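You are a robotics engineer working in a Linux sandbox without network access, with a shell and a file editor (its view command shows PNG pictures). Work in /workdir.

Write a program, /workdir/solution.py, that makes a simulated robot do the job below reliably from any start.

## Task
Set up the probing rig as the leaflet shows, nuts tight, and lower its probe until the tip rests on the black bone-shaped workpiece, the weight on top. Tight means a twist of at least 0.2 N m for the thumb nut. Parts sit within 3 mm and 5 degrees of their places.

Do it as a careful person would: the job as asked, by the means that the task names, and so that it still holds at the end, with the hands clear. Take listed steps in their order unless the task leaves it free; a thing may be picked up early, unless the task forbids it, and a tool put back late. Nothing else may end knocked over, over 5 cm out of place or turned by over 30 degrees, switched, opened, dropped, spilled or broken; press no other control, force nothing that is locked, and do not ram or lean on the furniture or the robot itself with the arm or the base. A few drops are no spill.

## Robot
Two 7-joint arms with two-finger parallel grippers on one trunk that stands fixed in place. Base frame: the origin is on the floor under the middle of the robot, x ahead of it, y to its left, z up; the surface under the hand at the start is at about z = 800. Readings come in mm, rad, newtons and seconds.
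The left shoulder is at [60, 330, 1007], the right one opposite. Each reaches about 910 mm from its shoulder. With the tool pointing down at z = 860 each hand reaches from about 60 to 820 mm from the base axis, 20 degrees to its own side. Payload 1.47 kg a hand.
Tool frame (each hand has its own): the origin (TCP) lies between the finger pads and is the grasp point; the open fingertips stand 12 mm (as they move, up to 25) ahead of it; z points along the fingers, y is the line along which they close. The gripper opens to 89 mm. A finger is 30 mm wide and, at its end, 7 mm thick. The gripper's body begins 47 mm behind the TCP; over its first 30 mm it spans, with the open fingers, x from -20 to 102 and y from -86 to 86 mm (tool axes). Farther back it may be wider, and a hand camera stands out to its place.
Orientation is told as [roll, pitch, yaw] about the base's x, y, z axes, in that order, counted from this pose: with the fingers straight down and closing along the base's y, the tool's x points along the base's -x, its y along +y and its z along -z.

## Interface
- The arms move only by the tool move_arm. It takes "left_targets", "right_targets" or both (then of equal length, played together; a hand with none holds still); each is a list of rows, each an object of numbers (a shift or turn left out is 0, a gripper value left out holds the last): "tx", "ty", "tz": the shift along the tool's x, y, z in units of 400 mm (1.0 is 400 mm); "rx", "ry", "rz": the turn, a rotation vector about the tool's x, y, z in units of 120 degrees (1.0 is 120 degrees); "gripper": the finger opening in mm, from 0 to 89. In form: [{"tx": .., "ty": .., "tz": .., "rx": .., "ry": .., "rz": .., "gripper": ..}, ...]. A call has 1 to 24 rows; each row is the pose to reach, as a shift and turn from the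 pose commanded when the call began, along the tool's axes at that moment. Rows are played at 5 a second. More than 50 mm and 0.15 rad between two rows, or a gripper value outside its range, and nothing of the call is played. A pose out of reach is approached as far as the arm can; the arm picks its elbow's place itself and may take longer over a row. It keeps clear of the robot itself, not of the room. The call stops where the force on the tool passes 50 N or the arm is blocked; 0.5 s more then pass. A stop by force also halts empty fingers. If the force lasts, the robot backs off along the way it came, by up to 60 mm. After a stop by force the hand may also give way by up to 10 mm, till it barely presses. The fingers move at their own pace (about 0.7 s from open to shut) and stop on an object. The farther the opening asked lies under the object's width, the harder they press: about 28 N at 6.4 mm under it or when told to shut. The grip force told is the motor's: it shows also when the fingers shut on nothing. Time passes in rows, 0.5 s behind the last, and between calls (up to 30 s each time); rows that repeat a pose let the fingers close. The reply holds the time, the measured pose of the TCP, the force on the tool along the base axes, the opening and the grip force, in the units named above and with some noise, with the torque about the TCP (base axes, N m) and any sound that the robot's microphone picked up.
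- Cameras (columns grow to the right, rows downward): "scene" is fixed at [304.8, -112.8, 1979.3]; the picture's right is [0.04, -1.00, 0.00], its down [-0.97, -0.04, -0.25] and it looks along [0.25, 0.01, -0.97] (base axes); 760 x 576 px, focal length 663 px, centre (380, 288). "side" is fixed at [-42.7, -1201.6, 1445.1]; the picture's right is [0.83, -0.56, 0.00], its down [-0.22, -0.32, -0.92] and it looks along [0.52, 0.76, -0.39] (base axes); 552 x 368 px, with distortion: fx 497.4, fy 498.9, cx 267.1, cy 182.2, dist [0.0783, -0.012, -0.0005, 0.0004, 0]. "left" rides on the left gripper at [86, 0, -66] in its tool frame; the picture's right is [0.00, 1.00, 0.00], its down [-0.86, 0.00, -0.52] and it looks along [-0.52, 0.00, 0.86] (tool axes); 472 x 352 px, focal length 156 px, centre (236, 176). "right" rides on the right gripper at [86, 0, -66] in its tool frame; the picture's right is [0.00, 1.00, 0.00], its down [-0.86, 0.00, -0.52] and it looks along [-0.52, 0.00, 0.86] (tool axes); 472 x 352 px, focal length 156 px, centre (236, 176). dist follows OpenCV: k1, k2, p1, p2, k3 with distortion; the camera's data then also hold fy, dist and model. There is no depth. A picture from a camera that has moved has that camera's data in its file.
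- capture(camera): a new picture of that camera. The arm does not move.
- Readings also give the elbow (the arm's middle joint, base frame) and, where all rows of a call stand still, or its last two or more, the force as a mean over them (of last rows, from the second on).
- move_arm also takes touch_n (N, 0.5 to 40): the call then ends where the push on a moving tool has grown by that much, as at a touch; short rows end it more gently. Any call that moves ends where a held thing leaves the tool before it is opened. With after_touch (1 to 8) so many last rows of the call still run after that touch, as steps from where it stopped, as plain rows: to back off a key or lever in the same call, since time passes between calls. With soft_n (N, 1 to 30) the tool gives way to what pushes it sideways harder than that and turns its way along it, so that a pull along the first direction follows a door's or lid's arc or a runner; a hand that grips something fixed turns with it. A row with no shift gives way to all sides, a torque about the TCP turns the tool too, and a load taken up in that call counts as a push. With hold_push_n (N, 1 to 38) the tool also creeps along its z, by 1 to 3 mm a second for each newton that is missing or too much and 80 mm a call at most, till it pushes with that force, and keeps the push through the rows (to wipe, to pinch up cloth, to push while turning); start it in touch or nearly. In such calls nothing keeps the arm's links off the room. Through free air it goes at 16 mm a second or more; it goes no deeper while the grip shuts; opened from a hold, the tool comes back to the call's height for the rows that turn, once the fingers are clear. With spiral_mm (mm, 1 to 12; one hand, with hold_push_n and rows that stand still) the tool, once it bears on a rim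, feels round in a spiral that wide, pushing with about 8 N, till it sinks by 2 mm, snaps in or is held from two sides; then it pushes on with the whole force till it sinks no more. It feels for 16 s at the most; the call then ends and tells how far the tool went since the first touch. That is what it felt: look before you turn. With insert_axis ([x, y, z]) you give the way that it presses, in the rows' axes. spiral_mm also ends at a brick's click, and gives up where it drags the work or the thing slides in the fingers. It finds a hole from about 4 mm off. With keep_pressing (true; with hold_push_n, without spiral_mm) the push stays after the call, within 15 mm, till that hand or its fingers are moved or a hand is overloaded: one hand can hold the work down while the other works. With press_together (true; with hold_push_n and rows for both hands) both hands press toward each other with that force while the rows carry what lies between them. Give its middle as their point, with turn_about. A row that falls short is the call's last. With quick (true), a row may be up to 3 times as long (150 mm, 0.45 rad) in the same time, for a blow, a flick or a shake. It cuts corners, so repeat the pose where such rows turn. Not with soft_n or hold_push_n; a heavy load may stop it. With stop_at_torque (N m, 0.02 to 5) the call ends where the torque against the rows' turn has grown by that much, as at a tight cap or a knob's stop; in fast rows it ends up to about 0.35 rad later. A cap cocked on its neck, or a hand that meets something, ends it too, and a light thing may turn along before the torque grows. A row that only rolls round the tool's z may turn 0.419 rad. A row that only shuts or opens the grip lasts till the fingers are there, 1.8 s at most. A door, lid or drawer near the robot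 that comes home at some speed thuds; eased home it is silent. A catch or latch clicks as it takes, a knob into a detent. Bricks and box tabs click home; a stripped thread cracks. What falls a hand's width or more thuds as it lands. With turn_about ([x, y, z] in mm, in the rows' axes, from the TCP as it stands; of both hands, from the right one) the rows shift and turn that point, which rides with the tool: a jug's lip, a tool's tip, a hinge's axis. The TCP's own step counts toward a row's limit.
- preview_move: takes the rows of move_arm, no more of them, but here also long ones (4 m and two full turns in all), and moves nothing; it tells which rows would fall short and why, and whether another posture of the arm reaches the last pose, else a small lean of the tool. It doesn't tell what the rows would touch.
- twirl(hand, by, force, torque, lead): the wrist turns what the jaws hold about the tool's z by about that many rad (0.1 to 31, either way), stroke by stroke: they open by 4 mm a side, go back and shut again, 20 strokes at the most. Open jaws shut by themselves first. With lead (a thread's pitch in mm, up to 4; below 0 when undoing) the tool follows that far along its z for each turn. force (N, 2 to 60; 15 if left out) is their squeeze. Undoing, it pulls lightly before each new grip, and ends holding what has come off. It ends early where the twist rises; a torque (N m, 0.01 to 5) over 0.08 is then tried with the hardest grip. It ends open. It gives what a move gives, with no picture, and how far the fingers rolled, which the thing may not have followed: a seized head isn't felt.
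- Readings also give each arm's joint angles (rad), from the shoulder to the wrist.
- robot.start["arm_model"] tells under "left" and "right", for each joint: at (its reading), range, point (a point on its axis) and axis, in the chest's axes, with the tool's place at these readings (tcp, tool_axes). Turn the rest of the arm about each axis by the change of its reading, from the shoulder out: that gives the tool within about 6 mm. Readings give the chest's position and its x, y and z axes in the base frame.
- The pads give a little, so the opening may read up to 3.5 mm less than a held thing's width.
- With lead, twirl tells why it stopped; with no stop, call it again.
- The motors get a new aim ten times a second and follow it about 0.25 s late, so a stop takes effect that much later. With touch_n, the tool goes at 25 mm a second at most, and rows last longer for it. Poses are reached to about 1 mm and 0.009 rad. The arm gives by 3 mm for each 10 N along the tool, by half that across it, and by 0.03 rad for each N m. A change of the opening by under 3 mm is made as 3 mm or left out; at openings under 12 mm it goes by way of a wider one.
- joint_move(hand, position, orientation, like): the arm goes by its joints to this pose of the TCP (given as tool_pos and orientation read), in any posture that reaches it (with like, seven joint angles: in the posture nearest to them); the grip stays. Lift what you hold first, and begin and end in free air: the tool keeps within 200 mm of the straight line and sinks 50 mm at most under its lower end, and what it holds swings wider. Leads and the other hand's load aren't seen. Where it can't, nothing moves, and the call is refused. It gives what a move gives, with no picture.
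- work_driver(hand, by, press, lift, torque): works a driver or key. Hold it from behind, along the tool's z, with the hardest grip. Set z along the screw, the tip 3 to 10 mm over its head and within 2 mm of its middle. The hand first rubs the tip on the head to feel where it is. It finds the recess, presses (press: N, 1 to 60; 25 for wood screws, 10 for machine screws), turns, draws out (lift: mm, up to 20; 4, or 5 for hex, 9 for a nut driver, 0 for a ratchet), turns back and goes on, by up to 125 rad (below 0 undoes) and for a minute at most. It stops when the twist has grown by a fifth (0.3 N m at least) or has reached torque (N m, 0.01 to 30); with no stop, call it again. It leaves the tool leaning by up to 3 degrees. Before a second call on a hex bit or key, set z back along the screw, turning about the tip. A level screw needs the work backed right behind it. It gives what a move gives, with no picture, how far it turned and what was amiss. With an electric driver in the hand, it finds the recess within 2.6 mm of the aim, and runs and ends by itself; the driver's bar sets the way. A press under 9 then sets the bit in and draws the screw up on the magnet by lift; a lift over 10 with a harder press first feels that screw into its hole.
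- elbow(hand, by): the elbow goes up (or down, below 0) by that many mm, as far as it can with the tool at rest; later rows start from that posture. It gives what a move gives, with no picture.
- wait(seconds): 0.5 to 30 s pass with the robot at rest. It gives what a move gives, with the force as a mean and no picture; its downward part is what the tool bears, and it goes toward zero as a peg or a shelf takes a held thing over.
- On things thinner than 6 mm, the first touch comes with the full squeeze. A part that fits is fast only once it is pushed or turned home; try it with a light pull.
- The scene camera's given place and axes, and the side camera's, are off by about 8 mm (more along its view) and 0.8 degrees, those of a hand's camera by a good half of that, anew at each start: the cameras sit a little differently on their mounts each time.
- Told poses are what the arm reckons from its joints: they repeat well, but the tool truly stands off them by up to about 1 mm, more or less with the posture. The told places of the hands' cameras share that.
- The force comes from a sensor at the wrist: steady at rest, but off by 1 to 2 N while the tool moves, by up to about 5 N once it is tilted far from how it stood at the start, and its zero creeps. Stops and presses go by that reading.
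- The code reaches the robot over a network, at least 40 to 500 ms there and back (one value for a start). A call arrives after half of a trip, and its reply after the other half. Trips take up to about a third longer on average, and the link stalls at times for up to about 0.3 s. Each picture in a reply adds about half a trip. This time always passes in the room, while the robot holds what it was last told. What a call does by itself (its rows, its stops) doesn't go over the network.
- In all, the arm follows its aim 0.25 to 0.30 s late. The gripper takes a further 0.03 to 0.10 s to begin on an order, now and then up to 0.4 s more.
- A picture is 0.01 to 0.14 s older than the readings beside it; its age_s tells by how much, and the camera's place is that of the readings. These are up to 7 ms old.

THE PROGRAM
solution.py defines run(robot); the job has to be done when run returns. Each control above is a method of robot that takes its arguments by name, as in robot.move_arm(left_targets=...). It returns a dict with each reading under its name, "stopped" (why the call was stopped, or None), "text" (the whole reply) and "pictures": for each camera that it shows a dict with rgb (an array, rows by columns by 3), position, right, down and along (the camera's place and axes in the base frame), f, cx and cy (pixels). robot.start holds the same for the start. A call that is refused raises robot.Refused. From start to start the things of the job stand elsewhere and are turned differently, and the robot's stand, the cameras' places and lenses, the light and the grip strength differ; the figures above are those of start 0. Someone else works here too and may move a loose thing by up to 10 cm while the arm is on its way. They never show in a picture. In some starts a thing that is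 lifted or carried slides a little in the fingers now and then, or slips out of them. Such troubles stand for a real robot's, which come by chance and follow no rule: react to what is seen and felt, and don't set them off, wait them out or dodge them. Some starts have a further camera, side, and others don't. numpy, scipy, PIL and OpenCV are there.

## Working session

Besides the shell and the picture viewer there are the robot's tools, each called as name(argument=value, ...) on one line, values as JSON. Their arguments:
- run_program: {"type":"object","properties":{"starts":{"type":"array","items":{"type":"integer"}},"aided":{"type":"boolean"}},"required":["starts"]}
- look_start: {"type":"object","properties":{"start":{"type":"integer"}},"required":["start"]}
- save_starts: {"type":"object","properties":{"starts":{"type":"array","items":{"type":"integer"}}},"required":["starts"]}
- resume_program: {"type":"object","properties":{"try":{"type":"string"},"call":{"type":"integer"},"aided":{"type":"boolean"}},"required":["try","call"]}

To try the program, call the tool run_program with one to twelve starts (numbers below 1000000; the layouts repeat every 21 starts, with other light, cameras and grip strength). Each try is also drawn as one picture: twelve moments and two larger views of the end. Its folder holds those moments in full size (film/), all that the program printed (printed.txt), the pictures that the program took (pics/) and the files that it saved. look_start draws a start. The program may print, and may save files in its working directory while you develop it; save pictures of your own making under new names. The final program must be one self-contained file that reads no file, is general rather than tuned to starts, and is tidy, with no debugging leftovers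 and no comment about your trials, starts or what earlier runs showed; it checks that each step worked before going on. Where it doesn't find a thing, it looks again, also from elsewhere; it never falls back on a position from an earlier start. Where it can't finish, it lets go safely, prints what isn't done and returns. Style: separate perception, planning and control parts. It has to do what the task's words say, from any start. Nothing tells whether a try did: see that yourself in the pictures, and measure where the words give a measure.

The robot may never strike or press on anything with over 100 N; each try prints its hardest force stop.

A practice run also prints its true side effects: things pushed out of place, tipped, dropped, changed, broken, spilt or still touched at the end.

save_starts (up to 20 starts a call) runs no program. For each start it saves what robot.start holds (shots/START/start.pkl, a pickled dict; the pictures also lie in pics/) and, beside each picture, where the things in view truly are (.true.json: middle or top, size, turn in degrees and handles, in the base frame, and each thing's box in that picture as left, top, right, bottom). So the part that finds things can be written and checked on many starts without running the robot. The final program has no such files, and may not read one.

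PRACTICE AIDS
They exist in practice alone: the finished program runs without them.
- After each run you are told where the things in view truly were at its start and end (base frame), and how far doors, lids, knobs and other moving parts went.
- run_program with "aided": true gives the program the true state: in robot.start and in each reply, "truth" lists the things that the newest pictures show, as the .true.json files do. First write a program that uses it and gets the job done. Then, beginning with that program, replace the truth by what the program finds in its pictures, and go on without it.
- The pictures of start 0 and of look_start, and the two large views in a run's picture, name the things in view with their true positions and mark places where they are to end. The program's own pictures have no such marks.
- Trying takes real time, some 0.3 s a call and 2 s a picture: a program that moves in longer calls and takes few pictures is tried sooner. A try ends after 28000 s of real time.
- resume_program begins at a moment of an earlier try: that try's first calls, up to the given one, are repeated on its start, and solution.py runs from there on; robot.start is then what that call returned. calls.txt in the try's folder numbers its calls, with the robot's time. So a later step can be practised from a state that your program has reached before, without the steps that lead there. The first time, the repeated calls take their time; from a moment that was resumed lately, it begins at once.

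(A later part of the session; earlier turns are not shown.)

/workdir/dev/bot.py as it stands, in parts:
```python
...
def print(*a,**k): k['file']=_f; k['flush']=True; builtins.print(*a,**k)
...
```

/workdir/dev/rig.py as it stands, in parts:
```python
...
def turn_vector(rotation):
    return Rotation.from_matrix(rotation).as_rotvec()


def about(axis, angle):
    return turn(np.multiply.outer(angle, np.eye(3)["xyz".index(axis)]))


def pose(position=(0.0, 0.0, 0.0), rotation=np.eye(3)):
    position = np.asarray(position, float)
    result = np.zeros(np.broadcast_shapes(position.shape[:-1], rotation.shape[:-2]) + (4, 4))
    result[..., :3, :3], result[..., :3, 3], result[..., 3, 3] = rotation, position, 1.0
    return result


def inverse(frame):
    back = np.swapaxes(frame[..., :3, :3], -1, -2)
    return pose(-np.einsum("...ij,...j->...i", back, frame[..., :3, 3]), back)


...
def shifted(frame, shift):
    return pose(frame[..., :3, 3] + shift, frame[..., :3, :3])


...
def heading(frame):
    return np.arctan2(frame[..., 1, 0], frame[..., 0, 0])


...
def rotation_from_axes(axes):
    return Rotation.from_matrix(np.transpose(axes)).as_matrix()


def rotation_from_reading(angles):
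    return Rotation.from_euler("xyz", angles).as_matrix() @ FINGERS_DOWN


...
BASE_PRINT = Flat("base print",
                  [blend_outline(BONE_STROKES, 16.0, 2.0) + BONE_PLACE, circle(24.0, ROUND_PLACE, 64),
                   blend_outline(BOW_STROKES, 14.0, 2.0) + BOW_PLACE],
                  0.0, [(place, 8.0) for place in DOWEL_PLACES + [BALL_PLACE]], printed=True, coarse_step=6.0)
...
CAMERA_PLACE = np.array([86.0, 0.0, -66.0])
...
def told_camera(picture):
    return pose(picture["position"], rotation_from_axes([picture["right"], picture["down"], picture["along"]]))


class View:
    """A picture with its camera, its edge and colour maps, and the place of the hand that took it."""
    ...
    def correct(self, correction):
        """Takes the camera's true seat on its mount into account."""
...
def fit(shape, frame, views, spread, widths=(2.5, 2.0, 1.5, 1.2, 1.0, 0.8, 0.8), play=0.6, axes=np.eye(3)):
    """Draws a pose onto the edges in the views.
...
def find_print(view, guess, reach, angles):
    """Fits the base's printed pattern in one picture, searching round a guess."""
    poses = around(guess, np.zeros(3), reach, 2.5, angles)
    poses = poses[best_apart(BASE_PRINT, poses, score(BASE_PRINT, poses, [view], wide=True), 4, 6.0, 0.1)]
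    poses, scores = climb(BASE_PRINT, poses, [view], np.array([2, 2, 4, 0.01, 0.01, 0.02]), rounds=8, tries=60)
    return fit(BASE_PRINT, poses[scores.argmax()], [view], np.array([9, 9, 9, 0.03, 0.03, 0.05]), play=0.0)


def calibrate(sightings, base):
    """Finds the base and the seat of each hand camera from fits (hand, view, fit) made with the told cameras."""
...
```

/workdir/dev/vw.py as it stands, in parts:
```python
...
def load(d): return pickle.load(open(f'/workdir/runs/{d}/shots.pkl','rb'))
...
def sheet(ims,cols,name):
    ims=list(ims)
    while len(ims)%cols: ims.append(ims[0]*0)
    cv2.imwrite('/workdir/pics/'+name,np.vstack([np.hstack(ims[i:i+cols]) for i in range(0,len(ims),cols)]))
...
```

run_program(starts=[42,49], aided=true)

```text
start 42: the program ran to its end; ended at 144 s after 104 calls; force stops 0; side effects: none; picture: runs/007_start42/film.png
truly, at the start (base frame, mm): probing base middle [553.0, -60.0, 858.0], turned 178.0 degrees; locating dowel middle [633.0, 290.0, 827.0], turned 109.0 degrees; locating dowel middle [568.0, 432.0, 821.0], turned 144.0 degrees; locating dowel middle [640.0, 416.0, 821.0], turned 18.0 degrees; locating dowel middle [740.0, 285.0, 827.0], turned 156.0 degrees; locating dowel middle [646.0, 145.0, 827.0], turned 92.0 degrees; bone-shaped workpiece middle [770.0, 358.0, 819.0], turned -160.0 degrees; bowed workpiece middle [728.0, 185.0, 819.0], turned -90.0 degrees; round workpiece middle [658.0, 191.0, 819.0], turned 75.0 degrees; datum ball middle [587.0, 118.0, 828.0], turned 52.0 degrees; bridge column middle [677.0, -310.0, 842.0], turned -73.0 degrees; bridge column middle [691.0, -393.0, 842.0], turned -2.0 degrees; probe bridge middle [739.0, -326.0, 822.0], turned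 -88.0 degrees; guide bush middle [571.0, -255.0, 819.0], turned 51.0 degrees; plunger probe middle [670.0, -510.0, 821.0], turned -10.0 degrees; probe weight middle [545.0, -487.0, 807.0], turned 52.0 degrees
truly, at the end (base frame, mm): probing base middle [553.0, -60.0, 858.0], turned 178.0 degrees; locating dowel middle [633.0, 290.0, 827.0], turned 109.0 degrees; locating dowel middle [568.0, 432.0, 821.0], turned 144.0 degrees; locating dowel middle [640.0, 416.0, 821.0], turned 18.0 degrees; locating dowel middle [740.0, 285.0, 827.0], turned 156.0 degrees; locating dowel middle [646.0, 145.0, 827.0], turned 92.0 degrees; bone-shaped workpiece middle [770.0, 358.0, 819.0], turned -160.0 degrees; bowed workpiece middle [728.0, 185.0, 819.0], turned -90.0 degrees; round workpiece middle [658.0, 191.0, 819.0], turned 75.0 degrees; datum ball middle [587.0, 118.0, 828.0], turned 52.0 degrees; bridge column middle [677.0, -310.0, 842.0], turned -73.0 degrees; bridge column middle [691.0, -393.0, 842.0], turned -2.0 degrees; probe bridge middle [739.0, -326.0, 822.0], turned -88.0 degrees; guide bush middle [571.0, -255.0, 819.0], turned 51.0 degrees; plunger probe middle [670.0, -510.0, 821.0], turned -10.0 degrees; probe weight middle [545.0, -487.0, 807.0], turned 52.0 degrees

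start 49: the program ran to its end; ended at 168 s after 109 calls; force stops 0; side effects: none; picture: runs/007_start49/film.png
truly, at the start (base frame, mm): probing base middle [624.0, 58.0, 858.0], turned 177.0 degrees; locating dowel middle [734.0, 328.0, 827.0], turned 58.0 degrees; locating dowel middle [664.0, 494.0, 827.0], turned -5.0 degrees; locating dowel middle [598.0, 464.0, 821.0], turned -150.0 degrees; locating dowel middle [670.0, 409.0, 827.0], turned 143.0 degrees; locating dowel middle [606.0, 304.0, 827.0], turned 37.0 degrees; bone-shaped workpiece middle [830.0, 476.0, 817.0], turned 60.0 degrees; bowed workpiece middle [778.0, 285.0, 819.0], turned -90.0 degrees; round workpiece middle [705.0, 270.0, 819.0], turned -90.0 degrees; datum ball middle [638.0, 183.0, 811.0], turned 11.0 degrees; bridge column middle [660.0, -181.0, 842.0], turned 91.0 degrees; bridge column middle [734.0, -321.0, 842.0], turned -96.0 degrees; probe bridge middle [792.0, -303.0, 822.0], turned -90.0 degrees; guide bush middle [697.0, -221.0, 819.0], turned -89.0 degrees; plunger probe middle [711.0, -68.0, 821.0], turned 71.0 degrees; probe weight middle [729.0, -389.0, 811.0], turned 105.0 degrees
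truly, at the end (base frame, mm): probing base middle [624.0, 58.0, 858.0], turned 177.0 degrees; locating dowel middle [734.0, 328.0, 827.0], turned 58.0 degrees; locating dowel middle [664.0, 494.0, 827.0], turned -5.0 degrees; locating dowel middle [598.0, 464.0, 821.0], turned -150.0 degrees; locating dowel middle [670.0, 409.0, 827.0], turned 143.0 degrees; locating dowel middle [606.0, 304.0, 827.0], turned 37.0 degrees; bone-shaped workpiece middle [830.0, 476.0, 817.0], turned 60.0 degrees; bowed workpiece middle [778.0, 285.0, 819.0], turned -90.0 degrees; round workpiece middle [705.0, 270.0, 819.0], turned -90.0 degrees; datum ball middle [638.0, 183.0, 811.0], turned 11.0 degrees; bridge column middle [660.0, -181.0, 842.0], turned 91.0 degrees; bridge column middle [734.0, -321.0, 842.0], turned -96.0 degrees; probe bridge middle [792.0, -303.0, 822.0], turned -90.0 degrees; guide bush middle [697.0, -221.0, 819.0], turned -89.0 degrees; plunger probe middle [711.0, -68.0, 821.0], turned 71.0 degrees; probe weight middle [729.0, -389.0, 811.0], turned 105.0 degrees
```

```bash
cd /workdir; cat runs/007_start49/log.txt; du -sh runs/007*; python3 - <<'E'
import sys; sys.path.insert(0,'dev')
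from vw import *
S=load('007_start49')
sheet([p['rgb'][...,::-1] for p in S if p['hand']=='left'][3:15],4,'a.png')
import rig
st=pickle.load(open('runs/007_start49/start.pkl','rb'))
for h in ('left','right'):
    M=rig.inverse(rig.pose(st[h+'_tool_pos'],rig.rotation_from_reading(st[h+'_orientation'])))@rig.told_camera(st['pictures'][h]); print(M.round(3))
    print(np.array([(rig.inverse(p['T'])@rig.told_camera(p))[:3,3]-M[:3,3] for p in S if p['hand']==h]).round(1).T)
E
```

```text
4.2 left [ 300.  480. 1080.] [-0.56 -0.67 -0.    2.3   0.    1.51 -0.56] [-0.02  0.    0.02 -0.    0.   -0.   -0.  ] None
8.5 right [ 300. -480. 1080.] [-0.56 -0.67  0.    2.3  -0.    1.51 -0.56] [-0.02 -0.    0.01  0.    0.01 -0.01 -0.01] None
11.7 left [569.  89. 989.] [ 0.44  0.09  0.    1.97  0.    0.78 -0.  ] [-0.14  0.01  0.15 -0.01 -0.02  0.01  0.01] None
16.6 left [633.  77. 931.] [ 0.42  0.57  0.    1.36  0.    1.21 -2.23] [-0. -0. -0.  0.  0. -0. -0.] None
19.7 left [618. 123. 918.] [ 0.24  0.42  0.    1.67  0.37  1.03 -1.58] [ 0.05 -0.   -0.06  0.    0.02  0.   -0.01] None
24.0 left [595.  76. 931.] [ 0.44  0.44  0.    1.56  0.    1.14 -0.  ] [ 0.01  0.   -0.02 -0.    0.01  0.   -0.01] None
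28.2 left [573.  28. 918.] [ 0.64  0.42 -0.    1.67 -0.37  1.03  1.58] [ 0.01  0.   -0.01  0.    0.   -0.    0.  ] None
30.8 left [573.  28. 967.] [ 0.65  0.37 -0.01  1.59 -0.35  1.14  1.54] [-0.   -0.    0.    0.01 -0.   -0.    0.  ] None
32.5 left [618.  46. 931.] [0.47 0.57 0.   1.36 0.   1.21 2.23] [ 0.02  0.   -0.02 -0.    0.01  0.   -0.01] None
35.0 left [617.  46. 980.] [ 0.49  0.56 -0.02  1.24  0.01  1.35  2.22] [ 0.  0. -0.  0.  0. -0. -0.] None
39.5 left [581. 282. 915.] [ 0.12  0.26 -0.    1.87 -0.07  1.06 -0.97] [-0.04 -0.    0.05  0.   -0.02 -0.    0.01] None
44.1 left [678. 254. 915.] [0.1  0.6  0.   1.34 0.07 1.23 0.98] [ 0.01  0.   -0.02  0.    0.01 -0.   -0.  ] None
46.6 left [679. 254. 964.] [ 0.11  0.58 -0.02  1.23  0.07  1.36  0.98] [ 0.  0. -0.  0.  0. -0.  0.] None
50.0 left [759. 315. 931.] [-0.07  0.76  0.01  1.1   0.3   1.17 -1.25] [-0.02  0.    0.03 -0.01 -0.02  0.    0.02] None
55.2 left [759. 359. 931.] [ 0.05  0.77 -0.01  1.09 -0.3   1.17  1.25] [ 0.01  0.   -0.02 -0.    0.01 -0.   -0.  ] None
57.8 left [759. 359. 980.] [ 0.06  0.77 -0.03  0.95 -0.28  1.3   1.21] [ 0.  0. -0.  0.  0. -0. -0.] None
61.1 left [678. 420. 915.] [-0.12  0.61 -0.    1.34 -0.07  1.24 -0.98] [-0.02 -0.    0.03  0.   -0.02 -0.    0.01] None
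65.7 left [581. 392. 915.] [-0.14  0.26  0.    1.86  0.07  1.06  0.97] [ 0.05 -0.   -0.05  0.    0.01 -0.   -0.  ] None
68.4 left [581. 391. 964.] [-0.1   0.22 -0.05  1.77  0.08  1.19  0.97] [ 0.  0. -0. -0.  0. -0. -0.] None
71.4 left [574. 557. 915.] [-0.39  0.38 -0.    1.69 -0.07  1.11 -0.97] [-0.02  0.    0.02 -0.   -0.01  0.    0.  ] None
76.0 left [684. 531. 915.] [-0.33  0.75  0.    1.1   0.06  1.33  0.98] [ 0.01  0.   -0.02 -0.    0.01 -0.   -0.  ] None
80.5 left [733. 566. 931.] [-0.4   0.73  0.    1.18  0.24  1.02 -0.86] [-0.01  0.    0.01 -0.   -0.01  0.    0.01] None
84.4 left [ 300.  480. 1080.] [-0.56 -0.67 -0.    2.3   0.    1.51 -0.56] [-0.01 -0.    0.01  0.    0.   -0.   -0.01] None
86.8 right [573.  37. 989.] [ 0.62  0.31  0.    1.67  0.    0.86 -0.  ] [ 0.01  0.   -0.01 -0.01  0.    0.01 -0.  ] None
91.8 right [614.  68. 933.] [0.58 0.72 0.   1.15 0.15 1.19 2.1 ] [ 0.01  0.   -0.02 -0.    0.01  0.   -0.01] None
95.6 right [567.  98. 918.] [ 0.81  0.67 -0.01  1.28 -0.35  1.15  1.52] [ 0.01 -0.   -0.02  0.    0.01 -0.   -0.  ] None
98.1 right [567.  97. 967.] [ 0.82  0.64 -0.02  1.18 -0.32  1.27  1.47] [-0. -0.  0.  0. -0. -0. -0.] None
101.4 right [597.  54. 931.] [ 0.62  0.72  0.    1.11  0.    1.31 -0.  ] [-0.02  0.    0.03 -0.   -0.02  0.    0.01] None
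105.5 right [628.  12. 918.] [ 0.44  0.67  0.01  1.28  0.35  1.15 -1.52] [-0.  0.  0. -0.  0.  0. -0.] None
108.5 right [616.  66. 933.] [ 0.67  0.72 -0.    1.15 -0.15  1.19 -2.1 ] [-0.02  0.    0.03 -0.   -0.02  0.    0.01] None
114.5 right [567. -97. 939.] [ 0.46  0.28 -0.    1.78 -0.1   1.04  1.12] [-0. -0.  0. -0.  0.  0. -0.] None
117.1 right [567. -97. 990.] [ 0.46  0.24  0.    1.68 -0.09  1.17  1.11] [-0.  0.  0.  0. -0. -0.  0.] None
120.4 right [ 687. -123. 1007.] [ 0.29  0.67  0.    0.99  0.09  1.43 -1.05] [-0.02 -0.01  0.03  0.02 -0.02 -0.01  0.01] None
125.5 right [716. -54. 986.] [ 0.55  0.76 -0.01  1.   -0.51  1.25  1.39] [ 0.01  0.01 -0.03 -0.01  0.02  0.   -0.01] None
128.2 right [ 680.  -70. 1086.] [ 0.58  0.6  -0.03  0.99 -0.48  1.41  1.31] [ 0.  0. -0.  0.  0. -0. -0.] None
131.8 right [ 761. -301. 1031.] [-0.06  0.85  0.01  0.67  0.28  1.5  -1.16] [-0.02  0.02  0.05 -0.03 -0.05  0.01  0.02] None
133.2 right [ 761. -301.  931.] [-0.05  0.77  0.01  1.08  0.3   1.17 -1.25] [-0.    0.   -0.    0.    0.01  0.   -0.01] None
135.9 right [ 761. -302.  980.] [-0.05  0.78  0.    0.94  0.29  1.31 -1.22] [-0.  0.  0. -0. -0. -0.  0.] None
139.6 right [ 688. -248.  992.] [0.1  0.61 0.   1.12 0.07 1.43 1.32] [ 0.03 -0.   -0.05  0.    0.03 -0.   -0.01] None
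140.7 right [ 688. -248.  942.] [0.1  0.61 0.   1.26 0.07 1.29 1.31] [ 0. -0. -0. -0.  0.  0.  0.] None
143.3 right [ 688. -248.  992.] [ 0.1   0.61 -0.    1.12  0.08  1.43  1.32] [ 0. -0. -0.  0.  0. -0. -0.] None
146.9 right [ 579. -278.  989.] [ 0.06  0.12 -0.    1.85  0.1   1.13 -1.12] [-0.06  0.    0.06  0.   -0.01 -0.    0.  ] None
147.9 right [ 579. -278.  939.] [ 0.07  0.16  0.    1.94  0.1   1.   -1.13] [-0.06  0.    0.06  0.   -0.01  0.    0.01] None
152.7 right [ 583. -378.  915.] [-0.12  0.26  0.    1.86  0.07  1.06  0.97] [ 0.03  0.   -0.04 -0.    0.01  0.    0.  ] None
157.2 right [ 680. -406.  915.] [-0.1   0.61 -0.    1.33 -0.07  1.24 -0.98] [-0.01  0.    0.02 -0.   -0.01  0.01  0.  ] None
160.0 right [ 680. -406.  965.] [-0.11  0.59  0.02  1.22 -0.08  1.37 -0.98] [-0. -0.  0.  0. -0. -0. -0.] None
163.3 right [ 760. -345.  931.] [ 0.07  0.77 -0.01  1.09 -0.3   1.17  1.25] [ 0.03 -0.   -0.05  0.    0.03 -0.   -0.01] None
167.7 right [ 300. -480. 1080.] [-0.56 -0.67  0.    2.3  -0.    1.51 -0.56] [-0.02 -0.    0.01  0.    0.01 -0.   -0.01] None
32M	runs/007_start42
32M	runs/007_start49
[[  0.     -0.855  -0.519  85.954]
 [  1.      0.      0.      0.744]
 [ -0.     -0.519   0.855 -63.658]
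 [  0.      0.      0.      1.   ]]
[[-2.1 -0.3 -1.7 -2.3 -1.5 -0.2 -1.8 -1.5 -2.  -0.9 -2.2 -1.  -2.1 -0.9
  -2.2]
 [-1.1  0.4  0.1 -0.9 -1.9 -1.6 -0.3 -2.1 -0.3 -1.7 -0.2 -1.9 -0.2 -1.6
  -0.7]
 [-0.3  0.  -0.2 -0.3 -0.2 -0.5  0.   0.  -0.5 -0.2  0.2 -0.   0.2  0.1
  -0.5]]
[[ 1.00e-03 -8.55e-01 -5.18e-01  8.65e+01]
 [ 1.00e+00  1.00e-03  1.00e-03 -7.00e-01]
 [-0.00e+00 -5.18e-01  8.55e-01 -6.56e+01]
 [ 0.00e+00  0.00e+00  0.00e+00  1.00e+00]]
[[-0.5  0.8 -0.2 -0.3 -0.7  0.3  0.1 -0.9 -0.3 -0.9  0.7 -0.8  0.4 -0.2
   0.1]
 [ 1.2  0.8  1.2  1.4  0.3  0.2  1.3  0.9  1.2  0.8  1.1  0.3  1.2  1.
   1.1]
 [-0.1  0.   0.   0.2 -0.  -0.   0.1  0.1  0.1  0.1  0.4  0.1 -0.2 -0.
   0.4]]
```

View /workdir/pics/a.png

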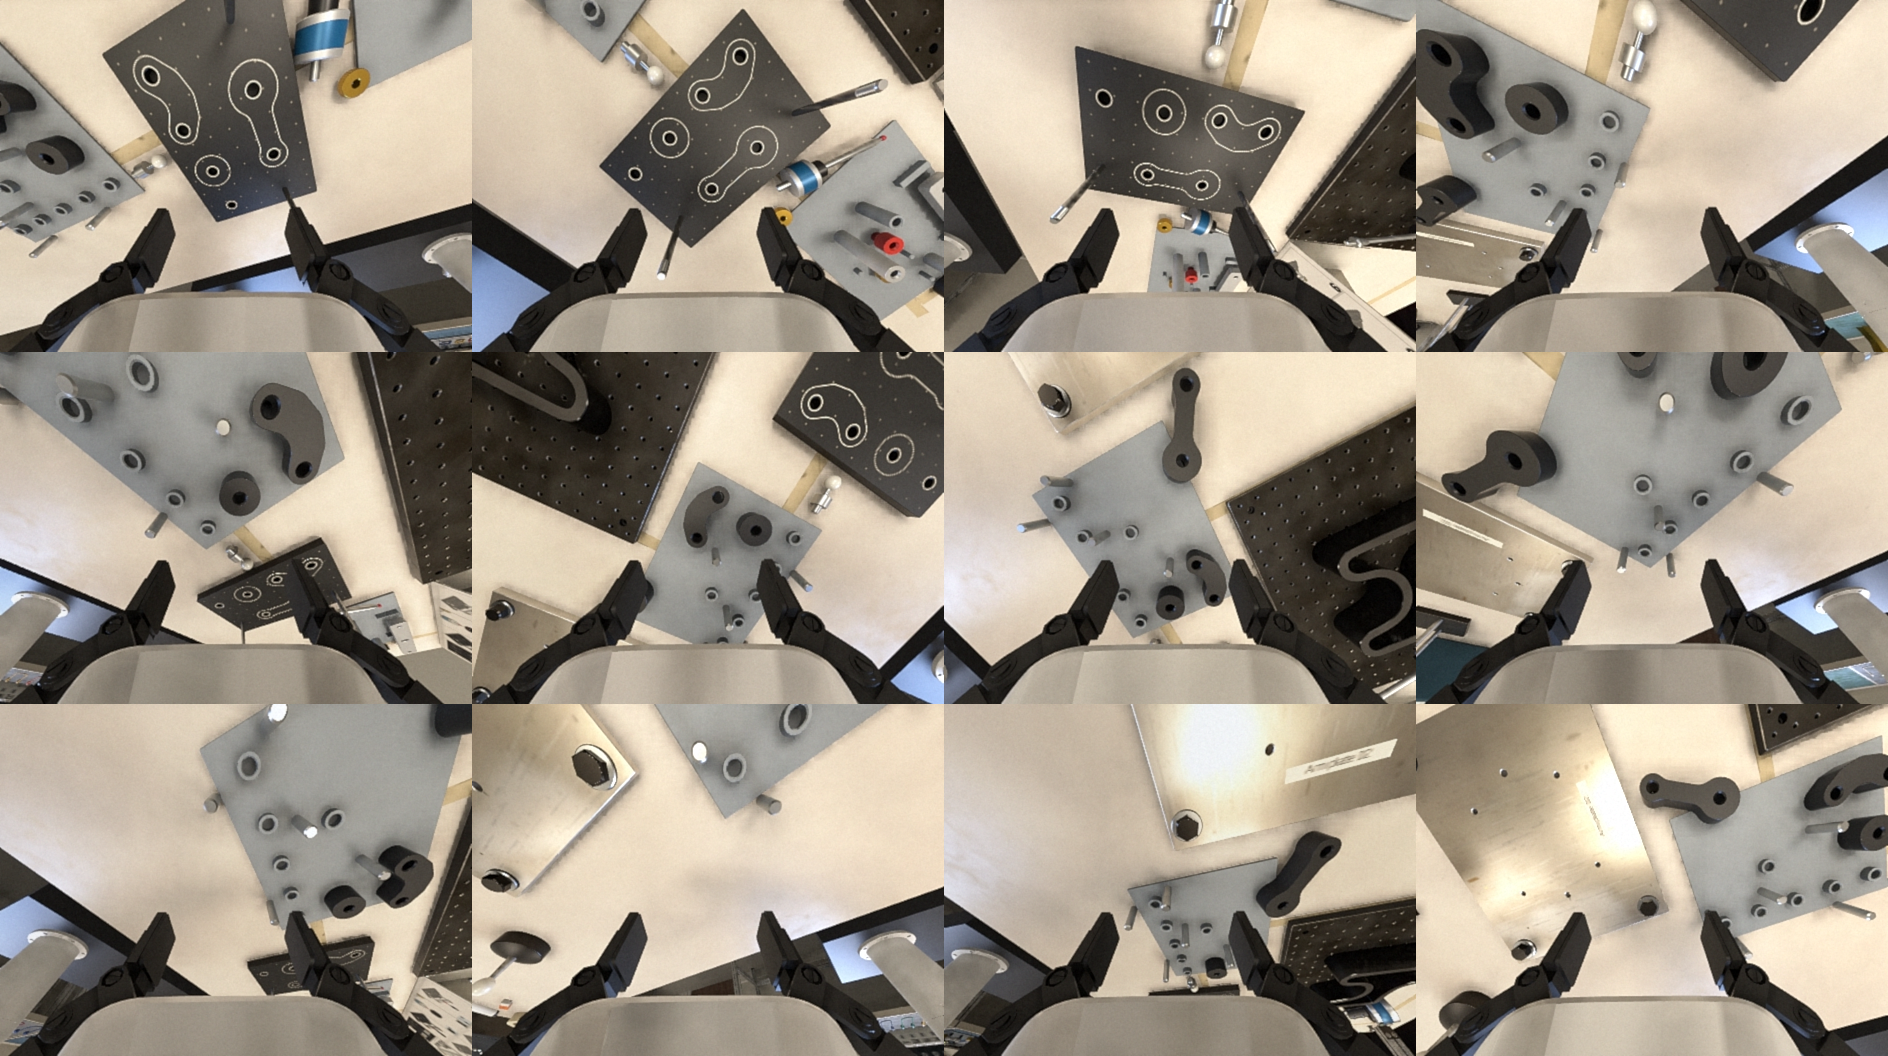

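```bash
cd /workdir/dev; cat > t3.py <<'E'
from rig import *
from vw import load
import pickle,time,sys
np.set_printoptions(precision=2,suppress=True,linewidth=200)
M=pose(CAMERA_PLACE,rotation_from_axes([[0,1,0],[-.855,0,-.5187],[-.5187,0,.855]]))
for d in ('007_start42','007_start49'):
    S=load(d)
    for h in('left','right'):
        print(h,np.array([told_camera(p)[:3,3]-(p['T']@M)[:3,3] for p in S if p['hand']==h]).round(1).T)
    th=[t for t in S[0]['truth'] if 'base' in t['name']][0]; B=pose([*th['centre'][:2],818],about('z',np.radians(th['yaw'])))
    for mode in('told','tool'):
        sight=[];t=time.time()
        for h in('left','right'):
            for p in [p for p in S if p['hand']==h][:6]:
                p=dict(p)
                if mode=='tool':
                    C=p['T']@M; p['position']=C[:3,3]; p['right'],p['down'],p['along']=C[:3,:3].T
                v=View(p,tool=p['T'],opening=p['width']); f=find_print(v,shifted(B,[11,-8,0]),35,np.radians([-3,0,3,177,180,183])); sight.append((h,v,f))
        base,seats=calibrate(sight,B); print(mode,time.time()-t,base[:3,3],np.degrees(heading(base)),th['centre'],th['yaw'],[(s[:3,3],np.degrees(turn_vector(s[:3,:3]))) for s in seats.values()])
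        print(np.array([f.support for _,_,f in sight]))
        out=[]
        for h,v,f in sight:
            v.correct(seats[h]); g=fit(BASE_PRINT,base,[v],np.array([2,2,2,1e-5,1e-5,.02]),play=0); out.append(np.r_[g.pose[:3,3]-base[:3,3],np.degrees(heading(g.pose)-heading(base)),g.support])
        print(np.array(out).T)
E
python3 t3.py
```

```text
left [[-0.1 -0.8 -0.6  0.3 -0.4 -0.3 -0.4 -0.2 -0.1 -0.1 -0.3 -0.1 -0.2 -0.3 -0.1]
 [ 0.6  0.7  0.4  0.5  1.   1.5  0.4  1.   0.4  1.4  0.4  1.   0.6  1.2  0.8]
 [-0.1 -0.   0.4  0.3  0.4  0.4  0.2  0.2  0.4  0.3  0.6 -0.1  0.2  0.3  0.1]]
right [[ 0.2 -0.3 -0.   0.2 -0.3 -0.5 -0.1 -0.1  0.1  0.2 -0.3 -0.2 -0.2 -0.2  0. ]
 [-0.4 -0.7 -0.3  0.1 -0.  -0.2 -0.7  0.  -0.8 -0.3 -0.6  0.2 -1.   0.1 -0.8]
 [-0.3 -0.3 -0.2 -0.5 -0.2 -0.6 -0.3 -0.4 -0.2 -0.3 -0.4 -0.2 -0.3 -0.7 -0.3]]
told 1.8121337890625 [552.03 -59.89 818.  ] 178.07569885679965 [553.0, -60.0, 858.0] 178.0 [(array([-3.05,  2.11,  6.4 ]), array([ 0.08, -0.31, -0.33])), (array([ 2.49, -2.  ,  6.82]), array([-0.06,  0.05,  0.23]))]
[0.87 0.88 0.89 0.9  0.9  0.89 0.84 0.86 0.87 0.87 0.87 0.85]
[[-0.19 -0.27 -0.2   0.12 -0.25  0.04 -0.11  0.22  0.16  0.28  0.1  -0.01]
 [ 0.33  0.45  0.17  0.18  0.28  0.48 -0.52 -0.45 -0.13 -0.04 -0.41 -0.39]
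 [-0.36 -0.34  0.11  0.05  0.13  0.2  -0.22  0.04  0.13  0.14  0.07 -0.28]
 [-0.02 -0.04  0.01 -0.02 -0.03  0.    0.01 -0.01  0.02  0.01  0.03  0.02]
 [ 0.87  0.87  0.88  0.9   0.9   0.89  0.84  0.86  0.87  0.87  0.87  0.85]]
tool 1.7407896518707275 [552.7  -60.17 818.  ] 178.11806804016484 [553.0, -60.0, 858.0] 178.0 [(array([-3.24,  1.77,  6.02]), array([ 0.14, -0.27, -0.39])), (array([ 2.57, -2.5 ,  7.04]), array([0.04, 0.08, 0.23]))]
[0.87 0.88 0.89 0.9  0.9  0.89 0.84 0.86 0.87 0.87 0.87 0.85]
[[ 0.04 -0.28  0.06 -0.01 -0.09 -0.07 -0.09  0.03  0.15  0.13  0.08 -0.  ]
 [-0.08 -0.17 -0.1  -0.1  -0.28 -0.31  0.03  0.34  0.1   0.23  0.08  0.25]
 [ 0.05  0.01 -0.   -0.1   0.06  0.03 -0.21  0.05  0.04  0.07 -0.04  0.16]
 [ 0.06 -0.03 -0.02 -0.03  0.02  0.02 -0.03  0.02 -0.01 -0.01  0.04 -0.03]
 [ 0.87  0.88  0.88  0.9   0.9   0.89  0.84  0.86  0.87  0.87  0.87  0.85]]
left [[-1.2 -0.3 -0.8 -2.1 -1.4 -0.8 -1.3 -2.1 -1.  -1.  -2.  -1.6 -2.3 -1.1 -1.5]
 [ 0.9  1.1  1.   1.2  0.3 -0.4  1.6 -0.4  1.   0.2  1.6 -0.7  0.9 -0.8  0.5]
 [-2.6 -2.4 -2.6 -2.  -2.6 -1.9 -2.3 -2.2 -2.3 -2.4 -2.4 -2.3 -2.4 -2.3 -2.5]]
right [[ 0.4 -0.1  0.1  0.6 -0.3 -0.8  0.2  0.1  0.   0.   0.  -0.5 -0.   0.4  0. ]
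 [-0.4 -1.2 -0.6 -0.5 -0.1 -0.2 -0.8 -0.4 -0.6 -0.3 -1.2 -0.1 -1.   0.  -0.9]
 [-0.3 -0.6 -0.3 -0.6 -0.4 -0.5 -0.5 -0.5 -0.4 -0.6 -0.9 -0.5 -0.3 -0.4 -0.6]]
told 1.6812028884887695 [623.53  58.43 818.  ] 176.83556710584767 [624.0, 58.0, 858.0] 177.0 [(array([  5.09,  -0.93, -15.36]), array([0.19, 0.2 , 0.41])), (array([-4.03,  0.1 , -2.27]), array([-0.58,  0.03,  0.16]))]
[0.84 0.86 0.87 0.87 0.87 0.87 0.86 0.86 0.88 0.87 0.88 0.85]
[[-0.42 -1.39 -0.98 -0.36 -0.39 -0.48  0.47  1.23  0.77  0.76  0.25  0.4 ]
 [ 0.92  1.02  0.49  0.59  1.08  1.65 -0.74 -1.1  -0.37 -0.68 -1.58 -1.43]
 [-0.35  0.07 -0.23 -0.04  0.08  0.09 -0.09  0.03 -0.06 -0.07 -0.16  0.13]
 [-0.01 -0.05 -0.05  0.    0.01 -0.02 -0.01  0.03  0.02  0.02  0.02  0.  ]
 [ 0.84  0.86  0.86  0.87  0.87  0.87  0.86  0.86  0.88  0.87  0.88  0.85]]
tool 1.6744318008422852 [623.98  58.35 818.  ] 176.77395870722194 [624.0, 58.0, 858.0] 177.0 [(array([  4.91,  -0.83, -12.83]), array([0.27, 0.22, 0.43])), (array([-3.63, -0.65, -2.16]), array([-0.5 ,  0.02,  0.16]))]
[0.84 0.86 0.87 0.87 0.87 0.87 0.86 0.86 0.88 0.87 0.88 0.85]
[[-0.59 -0.52 -0.53  0.05 -0.31 -0.06  0.25  0.28  0.38  0.33  0.36  0.2 ]
 [ 0.45  0.24  0.35  0.38  0.5   0.61 -0.26 -0.35 -0.34 -0.18 -0.61 -0.95]
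 [-0.25  0.14 -0.13 -0.12  0.14 -0.14 -0.09  0.03 -0.07  0.07  0.   -0.04]
 [-0.06 -0.02 -0.07 -0.02  0.06  0.04 -0.03 -0.    0.04  0.04 -0.01  0.01]
 [ 0.84  0.86  0.87  0.87  0.87  0.87  0.86  0.86  0.88  0.87  0.88  0.85]]
```

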